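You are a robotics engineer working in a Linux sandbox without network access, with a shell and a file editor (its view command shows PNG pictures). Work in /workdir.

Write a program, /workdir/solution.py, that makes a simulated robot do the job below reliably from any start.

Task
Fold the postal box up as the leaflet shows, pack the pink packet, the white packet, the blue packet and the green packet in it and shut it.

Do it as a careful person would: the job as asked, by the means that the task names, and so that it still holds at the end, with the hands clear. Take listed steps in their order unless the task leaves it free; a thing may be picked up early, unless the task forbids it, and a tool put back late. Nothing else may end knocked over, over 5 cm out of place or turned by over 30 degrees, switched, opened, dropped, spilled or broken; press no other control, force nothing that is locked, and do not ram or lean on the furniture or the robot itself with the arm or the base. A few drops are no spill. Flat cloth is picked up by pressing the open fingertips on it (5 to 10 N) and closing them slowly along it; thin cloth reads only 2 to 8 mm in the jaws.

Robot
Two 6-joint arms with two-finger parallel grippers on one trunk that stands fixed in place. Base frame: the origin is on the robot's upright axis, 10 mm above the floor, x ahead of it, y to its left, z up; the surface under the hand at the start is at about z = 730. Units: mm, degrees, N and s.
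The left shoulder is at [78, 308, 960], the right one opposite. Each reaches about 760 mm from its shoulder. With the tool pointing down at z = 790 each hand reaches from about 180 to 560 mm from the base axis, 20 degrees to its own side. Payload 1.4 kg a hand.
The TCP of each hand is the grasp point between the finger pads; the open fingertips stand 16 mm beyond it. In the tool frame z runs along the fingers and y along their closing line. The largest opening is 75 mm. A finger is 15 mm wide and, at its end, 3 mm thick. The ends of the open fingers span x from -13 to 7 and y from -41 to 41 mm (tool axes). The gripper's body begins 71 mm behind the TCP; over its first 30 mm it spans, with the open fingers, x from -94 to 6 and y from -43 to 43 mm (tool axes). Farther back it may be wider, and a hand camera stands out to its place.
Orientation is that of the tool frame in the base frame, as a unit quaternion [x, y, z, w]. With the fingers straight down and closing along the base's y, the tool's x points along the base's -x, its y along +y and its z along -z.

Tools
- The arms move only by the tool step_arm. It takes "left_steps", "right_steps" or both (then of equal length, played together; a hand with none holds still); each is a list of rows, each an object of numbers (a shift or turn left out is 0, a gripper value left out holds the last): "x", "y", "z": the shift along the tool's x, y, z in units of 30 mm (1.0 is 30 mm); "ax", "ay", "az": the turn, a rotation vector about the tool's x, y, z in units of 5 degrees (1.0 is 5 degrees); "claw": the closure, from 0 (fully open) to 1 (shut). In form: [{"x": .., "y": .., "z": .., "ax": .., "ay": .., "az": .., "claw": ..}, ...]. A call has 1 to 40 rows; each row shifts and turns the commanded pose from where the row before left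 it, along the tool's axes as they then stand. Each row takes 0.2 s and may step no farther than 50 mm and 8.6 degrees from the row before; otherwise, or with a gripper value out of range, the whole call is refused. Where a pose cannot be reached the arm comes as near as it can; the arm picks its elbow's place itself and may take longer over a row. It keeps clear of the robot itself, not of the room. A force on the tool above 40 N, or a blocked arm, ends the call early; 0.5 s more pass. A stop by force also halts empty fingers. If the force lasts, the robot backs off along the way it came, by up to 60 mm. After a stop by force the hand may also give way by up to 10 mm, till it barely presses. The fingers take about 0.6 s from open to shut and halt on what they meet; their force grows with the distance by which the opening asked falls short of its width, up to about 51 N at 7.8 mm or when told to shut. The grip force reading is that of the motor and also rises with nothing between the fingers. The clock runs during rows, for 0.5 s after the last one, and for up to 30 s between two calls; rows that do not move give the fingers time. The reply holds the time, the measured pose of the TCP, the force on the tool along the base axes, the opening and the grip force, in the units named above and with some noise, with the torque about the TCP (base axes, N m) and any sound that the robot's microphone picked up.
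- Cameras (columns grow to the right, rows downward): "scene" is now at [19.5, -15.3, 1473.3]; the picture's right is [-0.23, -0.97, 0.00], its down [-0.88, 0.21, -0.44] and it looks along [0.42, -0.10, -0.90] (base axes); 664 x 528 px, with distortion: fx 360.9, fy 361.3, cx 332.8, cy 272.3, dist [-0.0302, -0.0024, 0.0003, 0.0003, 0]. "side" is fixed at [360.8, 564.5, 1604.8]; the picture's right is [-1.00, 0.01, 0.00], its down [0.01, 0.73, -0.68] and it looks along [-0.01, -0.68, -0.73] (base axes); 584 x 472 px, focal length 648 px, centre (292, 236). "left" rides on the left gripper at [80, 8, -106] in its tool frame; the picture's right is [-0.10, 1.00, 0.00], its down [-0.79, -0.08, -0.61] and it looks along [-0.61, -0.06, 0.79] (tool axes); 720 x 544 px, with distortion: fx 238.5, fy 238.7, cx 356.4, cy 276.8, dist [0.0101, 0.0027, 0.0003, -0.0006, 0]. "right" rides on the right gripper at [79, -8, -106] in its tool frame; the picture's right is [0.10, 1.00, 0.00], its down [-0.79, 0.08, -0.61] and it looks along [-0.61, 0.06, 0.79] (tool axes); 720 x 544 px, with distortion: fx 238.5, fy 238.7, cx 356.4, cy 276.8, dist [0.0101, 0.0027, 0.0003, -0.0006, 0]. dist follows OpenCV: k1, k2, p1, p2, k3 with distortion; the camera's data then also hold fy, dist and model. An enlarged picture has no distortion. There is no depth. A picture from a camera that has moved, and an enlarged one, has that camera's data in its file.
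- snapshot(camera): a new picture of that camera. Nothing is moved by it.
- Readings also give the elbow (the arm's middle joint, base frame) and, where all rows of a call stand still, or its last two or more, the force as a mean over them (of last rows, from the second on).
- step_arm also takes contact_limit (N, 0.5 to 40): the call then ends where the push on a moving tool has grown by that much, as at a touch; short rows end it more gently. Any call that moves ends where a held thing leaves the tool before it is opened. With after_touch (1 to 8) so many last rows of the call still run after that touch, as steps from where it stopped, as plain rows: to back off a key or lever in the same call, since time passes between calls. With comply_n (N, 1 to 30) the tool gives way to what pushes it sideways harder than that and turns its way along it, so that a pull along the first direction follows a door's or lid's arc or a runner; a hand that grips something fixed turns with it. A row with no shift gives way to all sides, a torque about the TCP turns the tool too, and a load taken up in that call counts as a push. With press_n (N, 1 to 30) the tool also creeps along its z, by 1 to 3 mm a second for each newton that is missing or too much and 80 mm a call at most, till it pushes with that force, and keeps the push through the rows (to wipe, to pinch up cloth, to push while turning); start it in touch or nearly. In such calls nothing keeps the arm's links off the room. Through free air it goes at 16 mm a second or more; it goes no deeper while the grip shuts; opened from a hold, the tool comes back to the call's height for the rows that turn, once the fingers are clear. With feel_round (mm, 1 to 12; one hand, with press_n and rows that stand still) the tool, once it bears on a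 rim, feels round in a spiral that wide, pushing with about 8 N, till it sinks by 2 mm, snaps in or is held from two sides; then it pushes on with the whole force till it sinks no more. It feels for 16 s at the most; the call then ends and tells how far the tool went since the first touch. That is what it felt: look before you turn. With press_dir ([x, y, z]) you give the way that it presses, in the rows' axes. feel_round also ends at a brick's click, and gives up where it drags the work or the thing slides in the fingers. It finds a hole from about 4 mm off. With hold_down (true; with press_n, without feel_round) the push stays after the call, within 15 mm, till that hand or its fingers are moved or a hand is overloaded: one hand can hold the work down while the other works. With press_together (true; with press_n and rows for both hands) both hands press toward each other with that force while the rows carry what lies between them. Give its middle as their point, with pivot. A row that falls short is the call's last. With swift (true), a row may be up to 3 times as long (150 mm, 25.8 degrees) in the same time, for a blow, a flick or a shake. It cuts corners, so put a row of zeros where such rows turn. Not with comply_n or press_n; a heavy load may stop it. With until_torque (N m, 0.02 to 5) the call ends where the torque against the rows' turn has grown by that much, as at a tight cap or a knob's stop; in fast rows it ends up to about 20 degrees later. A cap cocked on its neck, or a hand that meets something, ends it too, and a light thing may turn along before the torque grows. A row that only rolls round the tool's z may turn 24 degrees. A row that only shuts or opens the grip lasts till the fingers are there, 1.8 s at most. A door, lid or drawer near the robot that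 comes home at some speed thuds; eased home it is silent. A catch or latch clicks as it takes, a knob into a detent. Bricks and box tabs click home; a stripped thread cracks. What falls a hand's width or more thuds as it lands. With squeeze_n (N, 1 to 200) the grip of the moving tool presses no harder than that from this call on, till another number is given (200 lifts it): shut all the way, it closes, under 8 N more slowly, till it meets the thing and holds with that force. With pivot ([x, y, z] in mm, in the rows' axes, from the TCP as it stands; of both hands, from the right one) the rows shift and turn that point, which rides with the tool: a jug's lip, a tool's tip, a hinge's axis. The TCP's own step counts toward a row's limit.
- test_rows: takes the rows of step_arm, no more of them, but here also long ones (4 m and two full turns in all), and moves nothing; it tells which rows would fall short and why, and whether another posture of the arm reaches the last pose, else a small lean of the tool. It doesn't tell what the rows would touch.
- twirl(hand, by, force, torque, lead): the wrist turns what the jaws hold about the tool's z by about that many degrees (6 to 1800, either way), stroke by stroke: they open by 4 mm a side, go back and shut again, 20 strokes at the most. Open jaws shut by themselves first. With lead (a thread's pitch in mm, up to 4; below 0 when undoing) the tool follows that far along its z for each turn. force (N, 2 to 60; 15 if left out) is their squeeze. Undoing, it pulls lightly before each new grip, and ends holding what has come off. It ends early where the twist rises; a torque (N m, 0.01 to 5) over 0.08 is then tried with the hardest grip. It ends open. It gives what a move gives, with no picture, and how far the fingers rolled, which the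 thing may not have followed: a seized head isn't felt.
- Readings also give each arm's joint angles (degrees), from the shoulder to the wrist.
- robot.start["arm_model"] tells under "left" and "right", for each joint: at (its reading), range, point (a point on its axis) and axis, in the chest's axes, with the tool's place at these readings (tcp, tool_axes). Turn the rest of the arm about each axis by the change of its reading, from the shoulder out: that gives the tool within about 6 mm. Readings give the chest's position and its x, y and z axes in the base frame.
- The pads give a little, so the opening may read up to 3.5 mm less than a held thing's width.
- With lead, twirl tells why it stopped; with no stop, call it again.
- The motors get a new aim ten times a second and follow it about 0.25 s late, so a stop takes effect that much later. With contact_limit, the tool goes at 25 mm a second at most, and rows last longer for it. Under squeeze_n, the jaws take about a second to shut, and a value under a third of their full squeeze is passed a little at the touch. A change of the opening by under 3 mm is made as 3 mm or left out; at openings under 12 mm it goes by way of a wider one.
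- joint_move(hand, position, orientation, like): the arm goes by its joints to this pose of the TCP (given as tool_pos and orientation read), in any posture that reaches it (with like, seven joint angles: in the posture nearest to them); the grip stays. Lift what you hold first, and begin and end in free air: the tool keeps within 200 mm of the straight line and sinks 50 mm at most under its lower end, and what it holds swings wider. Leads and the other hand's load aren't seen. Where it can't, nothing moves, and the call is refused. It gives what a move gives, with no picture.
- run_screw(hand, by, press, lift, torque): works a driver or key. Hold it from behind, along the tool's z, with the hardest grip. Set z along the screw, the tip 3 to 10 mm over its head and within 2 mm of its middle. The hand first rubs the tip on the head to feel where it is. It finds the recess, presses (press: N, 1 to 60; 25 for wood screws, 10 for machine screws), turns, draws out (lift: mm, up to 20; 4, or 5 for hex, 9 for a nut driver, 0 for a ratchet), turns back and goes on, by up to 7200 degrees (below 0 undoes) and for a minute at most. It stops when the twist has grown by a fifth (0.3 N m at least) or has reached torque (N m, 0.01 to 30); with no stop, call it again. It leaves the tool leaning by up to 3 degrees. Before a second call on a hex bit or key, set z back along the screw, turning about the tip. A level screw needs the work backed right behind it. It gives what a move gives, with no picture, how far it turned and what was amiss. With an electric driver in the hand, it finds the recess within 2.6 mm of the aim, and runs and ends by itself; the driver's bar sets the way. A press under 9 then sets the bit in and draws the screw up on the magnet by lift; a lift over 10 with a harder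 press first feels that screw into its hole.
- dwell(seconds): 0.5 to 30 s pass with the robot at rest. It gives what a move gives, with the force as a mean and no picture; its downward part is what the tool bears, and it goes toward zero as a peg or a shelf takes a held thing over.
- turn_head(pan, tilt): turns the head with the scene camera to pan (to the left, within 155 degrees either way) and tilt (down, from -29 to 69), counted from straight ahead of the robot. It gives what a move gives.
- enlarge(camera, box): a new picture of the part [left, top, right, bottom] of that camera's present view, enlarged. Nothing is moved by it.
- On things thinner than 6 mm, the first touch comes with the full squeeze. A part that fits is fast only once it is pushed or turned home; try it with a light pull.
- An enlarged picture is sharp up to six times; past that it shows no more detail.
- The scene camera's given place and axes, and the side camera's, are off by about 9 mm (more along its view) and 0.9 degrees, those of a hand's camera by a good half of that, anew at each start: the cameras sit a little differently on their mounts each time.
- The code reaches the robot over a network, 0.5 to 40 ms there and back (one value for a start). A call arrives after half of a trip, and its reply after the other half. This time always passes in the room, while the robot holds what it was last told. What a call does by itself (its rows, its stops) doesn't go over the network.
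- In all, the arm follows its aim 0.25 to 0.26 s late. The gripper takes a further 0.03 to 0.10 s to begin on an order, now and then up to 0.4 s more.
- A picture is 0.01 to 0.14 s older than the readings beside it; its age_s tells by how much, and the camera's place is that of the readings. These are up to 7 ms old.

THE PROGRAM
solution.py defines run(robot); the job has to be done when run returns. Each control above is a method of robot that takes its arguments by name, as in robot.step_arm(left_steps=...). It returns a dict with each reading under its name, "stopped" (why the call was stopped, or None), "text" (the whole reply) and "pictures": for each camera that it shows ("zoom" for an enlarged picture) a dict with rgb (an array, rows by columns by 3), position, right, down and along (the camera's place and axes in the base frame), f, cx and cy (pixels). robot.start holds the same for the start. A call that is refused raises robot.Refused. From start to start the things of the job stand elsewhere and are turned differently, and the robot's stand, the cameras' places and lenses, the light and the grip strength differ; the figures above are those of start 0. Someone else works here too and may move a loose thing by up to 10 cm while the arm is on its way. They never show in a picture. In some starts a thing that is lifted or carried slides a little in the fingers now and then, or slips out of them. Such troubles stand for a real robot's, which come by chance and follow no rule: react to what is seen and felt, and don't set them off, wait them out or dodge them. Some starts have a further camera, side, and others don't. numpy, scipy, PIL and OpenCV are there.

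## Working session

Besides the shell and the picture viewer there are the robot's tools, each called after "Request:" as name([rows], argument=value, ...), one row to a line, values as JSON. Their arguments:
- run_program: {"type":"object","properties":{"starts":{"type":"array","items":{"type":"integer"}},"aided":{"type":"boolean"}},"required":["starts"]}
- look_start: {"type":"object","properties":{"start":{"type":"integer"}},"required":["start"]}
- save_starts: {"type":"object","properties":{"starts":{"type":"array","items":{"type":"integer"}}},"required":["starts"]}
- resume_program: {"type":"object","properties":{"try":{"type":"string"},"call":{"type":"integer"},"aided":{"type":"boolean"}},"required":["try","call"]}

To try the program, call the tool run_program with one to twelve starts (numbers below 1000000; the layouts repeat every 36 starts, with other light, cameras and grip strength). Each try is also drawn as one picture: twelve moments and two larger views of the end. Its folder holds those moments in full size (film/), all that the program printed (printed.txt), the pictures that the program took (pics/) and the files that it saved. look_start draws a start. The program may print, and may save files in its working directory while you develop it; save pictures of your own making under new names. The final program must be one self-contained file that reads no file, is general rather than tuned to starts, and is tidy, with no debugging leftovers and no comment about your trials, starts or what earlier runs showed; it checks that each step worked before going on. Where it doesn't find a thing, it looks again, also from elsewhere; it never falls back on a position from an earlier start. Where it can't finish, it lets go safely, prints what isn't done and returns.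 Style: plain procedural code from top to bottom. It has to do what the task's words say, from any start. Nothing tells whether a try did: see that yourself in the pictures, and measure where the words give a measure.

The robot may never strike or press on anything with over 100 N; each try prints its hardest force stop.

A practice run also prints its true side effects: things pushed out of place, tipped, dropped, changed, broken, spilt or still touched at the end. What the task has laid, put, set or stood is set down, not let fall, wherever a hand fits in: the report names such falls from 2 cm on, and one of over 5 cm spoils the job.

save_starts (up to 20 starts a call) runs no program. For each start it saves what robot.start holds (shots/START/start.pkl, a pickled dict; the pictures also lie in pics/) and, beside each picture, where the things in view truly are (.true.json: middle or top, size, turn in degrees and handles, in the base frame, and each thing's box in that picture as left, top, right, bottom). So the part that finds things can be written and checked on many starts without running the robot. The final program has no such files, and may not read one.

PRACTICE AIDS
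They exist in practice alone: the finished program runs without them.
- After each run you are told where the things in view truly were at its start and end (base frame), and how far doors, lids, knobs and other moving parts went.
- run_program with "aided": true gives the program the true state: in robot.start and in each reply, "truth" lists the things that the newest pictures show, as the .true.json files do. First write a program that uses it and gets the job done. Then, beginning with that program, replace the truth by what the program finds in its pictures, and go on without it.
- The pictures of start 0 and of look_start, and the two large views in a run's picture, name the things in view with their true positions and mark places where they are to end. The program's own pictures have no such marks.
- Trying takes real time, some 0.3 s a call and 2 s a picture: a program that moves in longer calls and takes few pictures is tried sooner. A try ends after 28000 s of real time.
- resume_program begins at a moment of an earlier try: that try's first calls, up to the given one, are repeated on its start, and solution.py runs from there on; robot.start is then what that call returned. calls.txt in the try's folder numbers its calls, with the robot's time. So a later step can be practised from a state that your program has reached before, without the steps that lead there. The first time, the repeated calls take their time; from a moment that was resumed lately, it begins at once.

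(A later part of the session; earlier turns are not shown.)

View /workdir/dev/a.png

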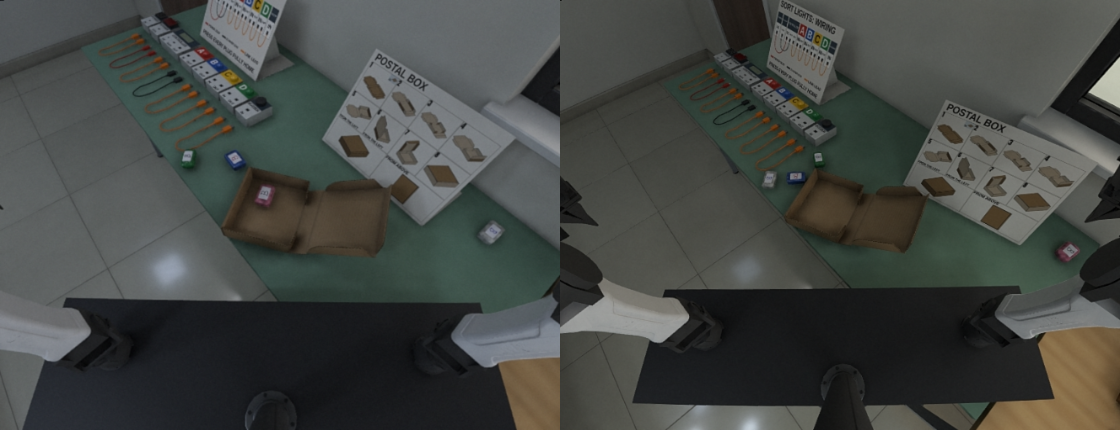

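```bash
cd /workdir && ls && wc -l src/* && cat src/e_room.py
```

```text
dev
pics
runs
shots
solution.py
src
start0
   184 src/a_geometry.py
   106 src/b_box.py
   199 src/c_camera.py
   133 src/d_move.py
   291 src/e_room.py
   241 src/f_start.py
   554 src/h_fold.py
   176 src/i_pack.py
   189 src/j_arrange.py
   241 src/k_job.py
  2314 total
# ---------------------------------------------------------------- room to move

# The robot as balls: (link, x, y, z, radius) for the arm, (x, y, z, radius) from the fingertips for the hand.
ARM_BALLS = [(1, 0, 0, 20, 50), (1, 0, 0, 105, 45), (1, 0, 0, 185, 45), (1, 0, 0, 264, 58), (2, 50, 0, 55, 52),
             (2, 115, 0, 60, 40), (2, 180, 0, 60, 38), (2, 245, 0, 60, 46), (3, 37, 0, 25, 40),
             (3, 74, 0, 60, 42), (3, 74, 0, 0, 38)]
PALM_BALLS = np.array([(-44, 0, -150, 31), (-44, 0, -122, 31), (-83, 0, -118, 18),
                       (10, 0, -138, 14), (45, 0, -138, 16), (87, 0, -136, 26)]
                      + [(x, y, -95, 19) for x in (-80, -44, -7) for y in (-30, 0, 30)], float)
BODY = len(ARM_BALLS) + len(PALM_BALLS)


def list_finger_balls():
    balls = []
    for depth in (1, 7, 14, 22, 31, 41, 52, 64, 76):
        radius = np.interp(depth, (0, 28, 70), (1, 3, 12))
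        back = np.interp(depth, (0, 48, 60, 68), (-5, -48, -65, -92)) + radius
        for x in np.linspace(7 - radius, back, int((7 - radius - back) / (7 + radius)) + 2):
            balls += [(x, radius, -depth, radius), (x, -radius, -depth, radius)]
    return np.array(balls)


FINGER_BALLS = list_finger_balls()
OUTER_BALLS = np.r_[3:BODY, BODY + np.flatnonzero(np.isin(FINGER_BALLS[:, 2], (-1, -41, -76)))]
PARKED = np.array([-45, 0, 85, 82, 90, 0.0])


def placed(pose, balls):
    centres = balls[..., :3] @ np.swapaxes(pose[..., :3, :3], -1, -2) + pose[..., None, :3, 3]
    return np.concatenate([centres, np.broadcast_to(balls[..., 3:], centres.shape[:-1] + (1,))], -1)


def finger_balls(width):
    return FINGER_BALLS + np.sign(FINGER_BALLS) * [0, 0.5, 0, 0] * np.asarray(width, float)[..., None, None]


def robot_balls(hand, q, width):
    """All balls of one arm, in the table frame: the first BODY of them are not fingers."""
    frames = true_frames(hand, q)
    tip = frames[-1] @ TIP
    return np.concatenate([placed(frames[ball[0]], np.array([ball[1:]], float)) for ball in ARM_BALLS]
                          + [placed(tip, PALM_BALLS), placed(tip, finger_balls(width))], -2)


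def block_gaps(balls, pose, half):
    """Distance of each ball from a block with that middle pose and those half sizes."""
    beyond = np.abs((balls[..., :3] - pose[..., None, :3, 3]) @ pose[..., :3, :3]) - half
    outside = np.maximum(beyond, 0)
    return np.sqrt((outside * outside).sum(-1)) + np.minimum(beyond.max(-1), 0) - balls[..., 3]


def ball_gaps(balls, others):
    """Distance of each ball from the nearest of the others."""
    others = others.reshape(-1, 4)
    gaps = cdist(balls.reshape(-1, 4)[:, :3], others[:, :3]) - others[:, 3]
    return gaps.min(1).reshape(balls.shape[:-1]) - balls[..., 3]


MAP = grid(np.arange(-200, 1000, 10), np.arange(-900, 900, 10), [0]).reshape(120, 180, 3)


def read_map(name, points):
    """How far points lie within the table's edge ("table"), or from what else stands on it ("clear")."""
    cells = np.clip(np.rint((points[..., :2] - MAP[0, 0, :2]) / 10).astype(int), 0, (119, 179))
    return S[name][cells[..., 0], cells[..., 1]]


def trunk_blocks():
    """The robot's shoulder plate and the mast of its head."""
    return [(shift(40, 0, 830 - S["table_z"]), (120, 430, 30)), (shift(-30, 0, 1200 - S["table_z"]), (50, 40, 350))]


def panel_blocks(box, folds):
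    blocks = {}
    for name, pose in panel_poses(box, folds).items():
        outline = np.array(PANELS[name][3])
        low, high = outline.min(0), outline.max(0)
        blocks[name] = (pose @ shift(*(low + high) / 2, CARD / 2), np.r_[(high - low) / 2, CARD / 2])
    return blocks


def work_blocks(box=None, folds=None):
    """The box's panels and the packets, as they are or as they would be."""
    blocks = panel_blocks(S["box"] if box is None else box, {**S["folds"], **(folds or {})})
    for name, pose in S["packets"].items():
        blocks[name] = (pose @ shift(0, 0, PACKETS[name][2] / 2), np.array(PACKETS[name]) / 2)
    return blocks


def spare_room(balls, blocks, touch=()):
    """Millimetres to spare for each pose of an arm. Its fingers may meet what touch names."""
    near = balls[..., 4:, :]
    own = norm(balls[..., 11:, None, :3] - balls[..., None, :3, :3], axis=-1).min(-1) - balls[..., 11:, 3] - 55
    spare = [own.min(-1)] + [block_gaps(near, *block).min(-1) - 8 for block in trunk_blocks() + S["obstacles"]]
    gaps = {name: block_gaps(near, *block) for name, block in blocks.items()}
    gaps["table"] = near[..., 2] - near[..., 3]
    for name, gap in gaps.items():
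        spare.append(1.5 * gap[..., :BODY - 4].min(-1) - 3)
        if name not in touch:
            spare.append(3 * gap[..., BODY - 4:].min(-1) - 3)
    return np.min(spare, axis=0)


def sight_gaps(camera, points, count=len(ARM_BALLS)):
    """Millimetres by which a camera's lines of sight to points clear the leaflet and the first count balls of each arm."""
    lines = np.insert(np.linspace(points, camera[:3, 3], 40)[:32], 3, 0, -1)
    arms = np.vstack([robot_balls(hand, S["q"][hand], 75)[:count] for hand in SIDE])
    return np.min([ball_gaps(lines, arms)] + [block_gaps(lines, *block) for block in S["obstacles"]], (0, 1))


def joint_line(a, b, step):
    return np.linspace(a, b, int(np.abs((b - a) * [1, 1, 1, 0.7, 0.6, 0.6]).max() / step) + 2)


def joint_path(waypoints, step):
    return np.vstack([joint_line(a, b, step)[1:] for a, b in zip(waypoints, waypoints[1:])])


def find_way(hand, goal):
    """Joint waypoints that take an arm to goal through free air, or None."""
    blocks, other = work_blocks(), OTHER[hand]
    others = robot_balls(other, np.array([S["q"][other], aimed_joints(other)]), S["width"][other])

    def spare(path):
        balls = robot_balls(hand, path, S["width"][hand])
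        return np.minimum(spare_room(balls, blocks), ball_gaps(balls, others).min(-1) - 15)

    def free(a, b):
        path = joint_line(a, b, 1.5)
        from_ends = np.abs(path[:, None] - ends).max(-1)
        return (spare(path) > np.minimum((at_ends - 2 + 0.7 * from_ends).min(-1), 18)).all()

    ends = np.array([S["q"][hand], goal])
    at_ends = spare(ends)
    if free(*ends):
        return [goal]
    rng = np.random.default_rng(0)
    trees = [[ends[0]]], [[ends[1]]]
    for k in range(400):
        grown, facing = trees[k % 2], trees[1 - k % 2]
        branch = grown[rng.integers(len(grown))]
        q = branch[-1] + rng.uniform(0.3, 1.5) * rng.normal([0, -10, -6, 8, 0, 0], [8, 6, 8, 12, 8, 12])
        if joint_room(q) > 2 and q[1] > -35 and free(branch[-1], q):
            grown.append(branch + [q])
            for rest in sorted(facing, key=lambda way: norm(way[-1] - q))[:2] + facing[-1:]:
                if free(q, rest[-1]):
                    return (grown[-1] + rest[::-1])[::1 - 2 * (k % 2)][1:]
    return None


def settle(hand):
    """A stop leaves the commanded pose only roughly known; a joint move on the spot sets it anew."""
    q = np.clip(S["q"][hand], JOINT_LOW + 3, JOINT_HIGH - 3)
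    aim = foot(hand) @ arm_frames(hand, q)[-1]
    with suppress(S["robot"].Refused):
        take_readings(S["robot"].joint_move(hand=hand, position=aim[:3, 3].tolist(), like=np.insert(q, 2, 0).tolist(),
                                            orientation=Rotation.from_matrix(aim[:3, :3]).as_quat().tolist()))
        S["aim"][hand], S["want"][hand] = aim, q
        S["unsure"].remove(hand)
    log("settle", hand in S["unsure"], np.abs(S["q"][hand] - q).max())


def travel(hand, goal):
    """Take an arm to joint angles goal through free air."""
    for _ in range(3):
        if hand in S["unsure"]:
            settle(hand)
        way = find_way(hand, goal)
        if way is None:
            break
        if follow(hand, joint_path([S["q"][hand], *way], 5)):
            return
    raise GiveUp(f"the {hand} arm finds no free way")


def park(*hands):
    for hand in sorted(hands, key=lambda hand: find_way(hand, PARKED) is None):
        if np.abs(S["want"][hand] - PARKED).max() > 2:
            travel(hand, PARKED)


# A move is a dict: hand, tips (fingertip poses in the box frame, the first in free air), widths,
# forces (box frame), touch, cost, and the folds or box poses that it brings about on the way.

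def make_move(hand, tips, widths, touch, cost, forces=(0, 0, 0), **more):
    return dict(hand=hand, tips=np.array(tips), widths=np.broadcast_to(widths, len(tips)), touch=touch, cost=cost,
                forces=np.broadcast_to(forces, (len(tips), 3)), **more)


def misgiving(hand, path):
    """A cost for coming near postures in which something has gone wrong during this step."""
    return sum(9 * np.exp(-cdist(path, [q], "sqeuclidean").min() / 500) for arm, q in S["shunned"] if arm == hand)


def within_reach(hand, moves, most):
    """That hand's moves which its joints allow, the most promising first."""
    own = [move for move in moves if move["hand"] == hand]
    for poses in (slice(2, 3), slice(None)):
        if not own:
            return []
        paths = tip_joints(hand, S["box"] @ np.array([move["tips"][poses] for move in own]))
        rooms = joint_room(paths).min(1)
        good = (rooms > 2) & (np.abs(np.diff(paths, axis=1)) < 100).all((1, 2))
        own = [move for move, ok in zip(own, good) if ok]
    found = [{**move, "path": path, "score": min(2 * room, 30) - move["cost"] - misgiving(hand, path)}
             for move, path, room in zip(own, paths[good], rooms[good])]
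    return sorted(found, key=lambda move: -move["score"])[:most]


def with_room(moves):
    """Those of one hand's like moves that have room, each with its millimetres to spare and the balls it sweeps."""
    if not moves:
        return []
    hand, count = moves[0]["hand"], len(moves[0]["tips"])
    path, widths, forces = (np.concatenate([move[key] for move in moves]) for key in ("path", "widths", "forces"))
    folds = {name: np.concatenate([np.broadcast_to(move["folds"][name], count) for move in moves])
             for name in moves[0].get("folds") or ()}
    boxes = np.concatenate([move["boxes"] for move in moves]) if "boxes" in moves[0] else EYE
    aims = path + force_lead(hand, path, forces @ S["box"][:3, :3].T)
    balls, aimed = robot_balls(hand, path, widths), robot_balls(hand, aims, widths)[:, OUTER_BALLS]
    plate = block_gaps(aimed[:, 1:], *trunk_blocks()[0]).min(1)
    spares = np.min([spare_room(balls, work_blocks(S["box"] @ boxes, folds), moves[0]["touch"]), plate - 12,
                     10 * np.minimum(aims - JOINT_LOW - [0, 0, 15, 0, 5, 0], JOINT_HIGH - [0, 0, 0, 0, 5, 0] - aims).min(1),
                     np.where(forces[:, 2] < -5, read_map("table", balls[:, BODY]) - 20, 30)], 0).reshape(-1, count).min(1)
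    swept = np.stack([balls[:, OUTER_BALLS], aimed], 1).reshape(len(moves), count, -1, 4)
    return [{**move, "spare": min(spare, 30), "balls": own, "score": move["score"] - max(42 - gaps.min(), 0)}
            for move, spare, own, gaps in zip(moves, spares, swept, plate.reshape(-1, count)) if spare > 0]


def choose(moves, holds=None, beside=None):
    """The best move, with the best of the holds for the other hand under "hold". None if nothing fits.
    It has to end clear of the balls beside."""
    best = {"score": -np.inf}
    for hand in SIDE:
        own = within_reach(hand, moves, 240)
        helps = with_room(within_reach(OTHER[hand], holds, 300)) if own and holds else []
        if holds and not helps:
            continue
        costs, spares = np.reshape([(30 - hold["score"], hold["spare"]) for hold in helps], (-1, 2)).T
        held = np.array([hold["balls"][-1] for hold in helps])
        ceiling = (spares - costs).max() if holds else 30
        while own and own[0]["score"] + ceiling > best["score"] + 3:
            for move in with_room(own[:20]):
                if beside is not None:
                    move["spare"] = min(move["spare"], ball_gaps(move["balls"][-3:], beside).min() - 18)
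                scores = move["score"] + (np.minimum(move["spare"], spares) - costs if holds else np.r_[move["spare"]])
                hopeful = np.flatnonzero((scores > best["score"]) & (move["spare"] > 0))
                if holds and len(hopeful):
                    gaps = ball_gaps(held[hopeful, 4::3], move["balls"][1::3, 4:len(OUTER_BALLS)]).min(1) - 15
                    hopeful = hopeful[(gaps > 0) & (move["score"] + gaps - costs[hopeful] > best["score"])]
                    gaps = ball_gaps(held[hopeful], move["balls"]).min(1) - 15
                    scores[hopeful] = np.minimum(scores[hopeful], move["score"] + gaps - costs[hopeful])
                    hopeful = hopeful[gaps > 0]
                if len(hopeful):
                    i = hopeful[scores[hopeful].argmax()]
                    best = {**move, "score": scores[i], "hold": helps[i] if holds else None}
            own = own[20:]
    return best if "hand" in best else None


def best_found(moves):
    return max(filter(None, moves), key=lambda move: move["score"], default=None)


def first_found(moves):
    return next(filter(None, moves), None)


def begin_move(move):
    """Bring the hand, with the right opening, to the move's first pose."""
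    hand = move["hand"]
    if abs(S["width"][hand] - move["widths"][0]) > 2:
        set_jaws(hand, move["widths"][0])
    goal = tip_joints(hand, S["box"] @ move["tips"][0])
    travel(hand, goal if joint_room(goal) > -3 else move["path"][0])


def go_through(move, first, last, step=4.0, **options):
    """Play the move's poses first to last, with its forces, step mm a row."""
    tips, forces, widths = [], [], []
    for i in range(first, last + 1):
        part = between(move["tips"][max(i - 1, 0)], move["tips"][i], step, min(step, 6))
        tips += part
        forces += list(np.linspace(move["forces"][max(i - 1, 0)], move["forces"][i], len(part) + 1)[1:])
        widths += list(np.linspace(move["widths"][max(i - 1, 0)], move["widths"][i], len(part) + 1)[1:])
    path = tip_joints(move["hand"], S["box"] @ np.array(tips))
    if not np.isfinite(path).all():
        return False
    options.setdefault("jaws", widths)
    return follow(move["hand"], path, np.array(forces) @ S["box"][:3, :3].T,
                  np.outer(widths, (0, move.get("finger", 0) / 2, 0)), **options)
```

```bash
cd /workdir && cat src/f_start.py
```

```text
# ---------------------------------------------------------------- getting to know the place

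def wake(robot):
    """Take the first readings and swing both arms up and out of the scene camera's view."""
    start = robot.start
    S.clear()
    S.update(robot=robot, pictures=start["pictures"], q={}, width={}, unsure=set(), shunned=[], doubts=0,
             folds=dict.fromkeys(CREASES, 0.0), seen={}, locked={}, packets={}, obstacles=[],
             table_z=735.0, cal=dict.fromkeys(SIDE, CAL_MEAN), aim={hand: read_tcp(start, hand) for hand in SIDE})
    S["mount"] = {hand: inv(S["aim"][hand]) @ stated_pose(start["pictures"][hand]) for hand in SIDE}
    take_readings(start)
    S["want"] = dict(S["q"])
    for hand in SIDE:
        raised = np.r_[S["q"][hand][0], PARKED[1:]]
        follow(hand, np.vstack([joint_line(S["q"][hand], raised, 4)[1:], joint_line(raised, PARKED, 4)[1:]]))
    robot.turn_head(pan=0, tilt=62)


# The robot's shoulder plate hides the table from the scene camera up to about this x.
HIDDEN_UP_TO = 200


def scene_picture():
    return S["robot"].snapshot(camera="scene")["pictures"]["scene"]


def camera_pose(camera):
    return S["scene"] if camera == "scene" else hand_camera(camera, S["q"][camera])


def box_picture():
    """An enlarged picture of the part of the scene camera's view that holds the box."""
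    whole = S["pictures"]["scene"]
    height, width = whole["rgb"].shape[:2]
    points = np.maximum(outline_at(S["box"])[0], (HIDDEN_UP_TO, -np.inf, 0))
    pixels = np.clip(to_pixels(whole, carry(inv(S["scene"]), points)), 0, (width, height))
    half = np.array([width, height]) / 2 * np.clip(((np.ptp(pixels, axis=0) + 44) / (width, height)).max(), 0.2, 0.95)
    middle = np.clip((pixels.min(0) + pixels.max(0)) / 2, half + 1, (width - 2, height - 2) - half)
    return S["robot"].enlarge(camera="scene", box=np.r_[middle - half, middle + half].astype(int).tolist())["pictures"]["zoom"]


def find_blank():
    """Find the flat blank. It also tells how high over the table the scene camera is, and how it is tilted."""
    for pan in (0, -20, 20):
        S["robot"].turn_head(pan=pan, tilt=62)
        picture = scene_picture()
        stated = stated_pose(picture)
        S["scene"], S["box"] = shift(0, 0, -S["table_z"]) @ stated, EYE
        S["box"], agreement = search_box(picture, colour_maps(picture),
                                         grid(np.arange(200, 700, 40), np.arange(-480, 481, 40), np.arange(0, 360, 15)))
        log("blank", agreement * 100)
        if agreement > 0.35:
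            view, _ = fit_view(box_picture(), inv(S["scene"]) @ S["box"], (24, 16, 10, 6, 4, 3))
            scene = turn(2, flat_numbers(stated @ view)[2]) @ inv(view)
            S["table_z"] = stated[2, 3] - scene[2, 3]
            scene[:2, 3] = stated[:2, 3]
            S["scene"], S["box"] = scene, scene @ view
            return
    raise GiveUp("the flat box is not in sight")


def find_leaflet():
    """Where a parked arm may hide the leaflet, the arms swing aside for another look."""
    finds = []
    for swing in (PARKED[0], -100, 10):
        for hand in SIDE:
            follow(hand, joint_line(S["want"][hand], np.r_[swing, PARKED[1:]], 4)[1:])
        picture = scene_picture()
        finds.append(search_leaflet(picture, colour_maps(picture)))
        log("leaflet", flat_numbers(finds[-1][0]), finds[-1][1] * 100)
        if finds[-1][1] > 1.1:
            break
    park(*SIDE)
    leaflet = max(finds, key=lambda find: find[1])[0]
    S["obstacles"] = [(leaflet @ turn(0, 60) @ shift(0, 152, -60), (210, 152, 60))]
    return leaflet


def map_table(leaflet, picture):
    """Find the table's edge, and whatever else is in the way on the table."""
    maps = colour_maps(picture)
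    cells, view = MAP.reshape(-1, 3), inv(S["scene"])
    thin = cv2.dilate(cv2.morphologyEx(maps["light"], cv2.MORPH_BLACKHAT, np.ones((7, 7))), np.ones((3, 3))) > 0.2
    green = ndimage.binary_opening(sample(maps["table"] * ~thin, to_pixels(picture, carry(view, MAP))) > 0.5)
    # The line of sight to each cell, as a string of balls.
    sights = np.insert(cells + (S["scene"][:3, 3] - cells) * np.r_[0, 0.02, 0.1:0.8:0.05][:, None, None], 3, 18, -1)
    work = np.any([block_gaps(sights[:2], *block).min(0) < 0 for block in work_blocks().values()], 0).reshape(green.shape)
    hidden = np.any([ball_gaps(sights[2:], robot_balls(hand, S["q"][hand], 75)[:BODY + 8]).min(0) < 15 for hand in SIDE]
                    + [block_gaps(sights, *trunk_blocks()[0]).min(0) < 0], 0).reshape(green.shape)
    parts, _ = ndimage.label(green | work)
    free = (parts == np.bincount(parts[work]).argmax()) & green | (block_gaps(np.insert(MAP, 3, 40, -1), *work_blocks()["floor"]) < 0)
    table = cv2.fillConvexPoly(np.zeros(free.shape, np.uint8), cv2.convexHull(cv2.findNonZero(np.uint8(free))), 1) > 0
    S["table"] = 10 * (ndimage.distance_transform_edt(table) - ndimage.distance_transform_edt(~table))
    things = (S["table"] > 25) & ~(green | work | hidden)
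    things |= (block_gaps(sights[0], leaflet @ shift(0, 97, 0), (192, 79, 1)) < 0).reshape(free.shape)
    S["clear"] = 10 * ndimage.distance_transform_edt(~things)


def view_poses(hand, seed=0):
    """Joint angles from which a hand's camera sees the blank: as unlike each other as can be."""
    rng = np.random.default_rng(seed)
    middle = S["box"][:3, 3]
    toward = np.degrees(np.arctan2(*(middle - foot(hand)[:3, 3])[1::-1]))
    lean, roll, spin, x, y, far = rng.uniform((-45, -40, -100, -130, -150, 180), (25, 40, 100, 130, 150, 290), (1200, 6)).T
    lies = turn(2, toward) @ turn(1, lean) @ turn(0, roll) @ turn(2, spin) @ turn(1, 180)
    tips = shift(middle + np.c_[x, y, 0 * x]) @ lies @ shift(np.outer(far, (0.3, 0, -0.95)) - (80, 0, -122))
    qs = tip_joints(hand, tips[(lies[:, 2] @ (0.3, 0, -0.95, 0) > 0.6) & (tips[:, 2, 3] > 55)])
    qs = qs[(joint_room(qs) > 5) & (qs[:, 2] > 40)]
    qs = qs[spare_room(robot_balls(hand, qs, 0), work_blocks()) > 40]
    chosen = [PARKED]
    for _ in range(min(11, len(qs))):
        chosen.append(qs[cdist(qs, chosen, "seuclidean", V=qs.var(0) + 1).min(1).argmax()])
    return sorted(chosen[1:], key=lambda q: q[5])


def calibrate(hand, attempt):
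    """Learn where an arm's fingertips truly are from how its camera sees the blank's rim. A sight that does not
    go with the others is left out."""
    sights = []
    set_jaws(hand, 0)
    for q in view_poses(hand, attempt):
        if find_way(hand, q) is None:
            continue
        travel(hand, q)
        take_readings(S["robot"].dwell(seconds=0.5))
        picture = S["robot"].snapshot(camera=hand)["pictures"][hand]
        _, traced = fit_view(picture, inv(hand_camera(hand, S["q"][hand])) @ S["box"])
        if len(traced[0]) >= 70:
            sights.append((S["q"][hand], picture, traced, pose_stack(S["box"], S["folds"])))
            if fit_arm(hand, sights) > 0.55 + 0.15 * attempt and len(sights) > 1:
                sights = min((sights[:i] + sights[i + 1:] for i in range(len(sights))), key=partial(fit_arm, hand))
                fit_arm(hand, sights)
    park(hand)
    log("cal", hand, len(sights), sights and fit_arm(hand, sights) * 100)
    return len(sights) >= 6


# ---------------------------------------------------------------- keeping track of the work

def plausible(folds):
    """What hardly shows follows from the rest: the strip on top of the front wall takes its usual share of its
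    two creases' sum, and the front wall only stands upright when it is locked over the ears."""
    folds = {name: min(angle, 93) if "ear" in name else angle for name, angle in {**folds, **S["locked"]}.items()}
    if folds["front"] > 78:
        return {**folds, **LOCKED, "front": folds["front"]}
    both = np.clip(folds["top"] + folds["inner"], 0, 125)
    top = np.interp(both, (0, 22, 62, 85, 180), (0, 2, 45, 52, 78))
    return {**folds, "top": top, "inner": both - top}


def fit_box(picture, maps, moved):
    """Seek the moved creases' angles over their whole range, and refine the other folds and the box's place.
    Gives the likeness reached, the box's pose and the folds."""
    box = search_box(picture, maps, flat_numbers(S["box"]) + grid((-20, 0, 20), (-20, 0, 20), (-6, 0, 6)))[0]
    card, edges = maps["card"] - maps["table"] - maps["white"], edge_map(picture, maps)
    view, expected = inv(S["scene"]) @ box, S["folds"]
    best = {"x": 0.0, "y": 0.0, "yaw": 0.0, **expected}

    def misfit(values, names):
        state = plausible({**best, **dict(zip(names, values))})
        surprise = np.log1p(np.square([state[name] - angle for name, angle in expected.items()]) / 25).sum()
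        return 3 * surprise - likeness(picture, card, edges, pose_stack(view @ flat_pose(state["x"], state["y"], state["yaw"]), state))

    def seek(bounds, crowd, rounds):
        start = [np.clip(best[name], low + 0.01, high - 0.01) for name, (low, high) in bounds.items()]
        found = differential_evolution(misfit, list(bounds.values()), (list(bounds),), "randtobest1bin", rounds, crowd, tol=0,
                                       mutation=(0.4, 0.9), recombination=0.9, seed=0, polish=False, x0=start)
        best.update(zip(bounds, found.x))
        return found.x - start

    def near(**spreads):
        return {name: (best[name] - spread, best[name] + spread) for name, spread in spreads.items()}

    for far in (20, 8, 5):
        seek(near(x=far, y=far / 2, yaw=far / 6), 5, 13)
        if 3 < best["back"] < 70:
            seek(near(x=far / 2 + 5, y=3, yaw=2, back=far / 3 + 2, lid=3), 6, 22)
        for name, angle in expected.items():
            if angle > 3 and name not in (*moved, "top"):
                best[name] = min(angle + np.arange(-15, 16, 1.5), key=lambda value: misfit([value], [name]))
        if moved:
            seek({name: np.subtract((0, 115), best["top"]) if name == "inner" else (0, 96 if "ear" in name else 112) for name in moved}, 30, 2 + 3 * min(len(moved), 2) ** 2)
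        if norm(seek(near(x=6, y=3, yaw=1, **dict.fromkeys(moved, 12)), 4, 10 + 8 * len(moved))[:2]) < 1.5:
            break
    return -misfit((), ()), box @ flat_pose(best["x"], best["y"], best["yaw"]), plausible({name: max(best[name], 0) for name in expected})


def look(*moved, others=()):
    """Park the arms, and measure where the box stands and how far the named creases are folded, starting from the
    folds expected, those last seen and any others given. A box that is not where it was left is sought in the whole view."""
    park(*SIDE)
    guesses = [S["folds"]]
    for folds in ({**S["folds"], **some} for some in (*others, S["seen"])):
        if all(max(abs(folds[name] - guess[name]) for name in folds) > 15 for guess in guesses):
            guesses.append(folds)
    for far in (60, 120, 200):
        picture = box_picture()
        true_look(picture, moved, [])
        maps, fits = colour_maps(picture), []
        for S["folds"] in guesses:
            fits.append(fit_box(picture, maps, moved))
        _, box, S["folds"] = max(fits, key=lambda fit: fit[0])
        S["seen"] = dict(S["folds"])
        shift_box(box)
        in_sight = np.mean(outline_at(S["box"])[0, :, 0] > HIDDEN_UP_TO)
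        agreement = search_box(picture, maps, flat_numbers(S["box"])[None])[1] / max(in_sight, 0.45)
        after_look(agreement, 1)
        if agreement > 0.7:
            return
        picture = scene_picture()
        around = grid(np.arange(-far, far + 1, 20), np.arange(-far, far + 1, 20), np.arange(-40, 41, 10))
        shift_box(search_box(picture, colour_maps(picture), flat_numbers(S["box"]) + around)[0])
    if agreement < 0.35:
        raise GiveUp("the box is not to be made out")


def spot_packets(camera, names, least=0.5):
    """Note where a camera sees the named packets. Gives those that it misses. Of two that are seen in one place, the likelier counts."""
    picture = S["robot"].snapshot(camera=camera)["pictures"][camera]
    maps, missed = colour_maps(picture), list(names)
    finds = {name: search_packet(picture, camera_pose(camera), maps, name) for name in names}
    for name, (pose, agreement) in sorted(finds.items(), key=lambda find: -find[1][1]):
        if agreement > least and all(norm((pose - other)[:3, 3]) > 30 for key, other in S["packets"].items() if key not in missed):
            S["packets"][name] = pose
            missed.remove(name)
    if any(a < 0.6 for _, a in finds.values()): log("faint", camera, *[f"{n} {100 * a:.0f}" for n, (_, a) in finds.items() if a < 0.6])
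    return missed


def look_at_packets():
    """A packet that is hidden from the scene camera, and was not laid in the box, is sought with the hands' cameras."""
    park(*SIDE)
    missed = [name for name in spot_packets("scene", PACKETS) if name not in S["packets"] or not is_packed(name)]
    for hand in SIDE:
        for q in view_poses(hand)[::2] if missed else ():
            if missed and find_way(hand, q):
                travel(hand, q)
                missed = spot_packets("scene", spot_packets(hand, missed))
        park(hand)
    if lost := set(missed) - set(S["packets"]):
        raise GiveUp(f"the {min(lost)} packet is not in sight")
```

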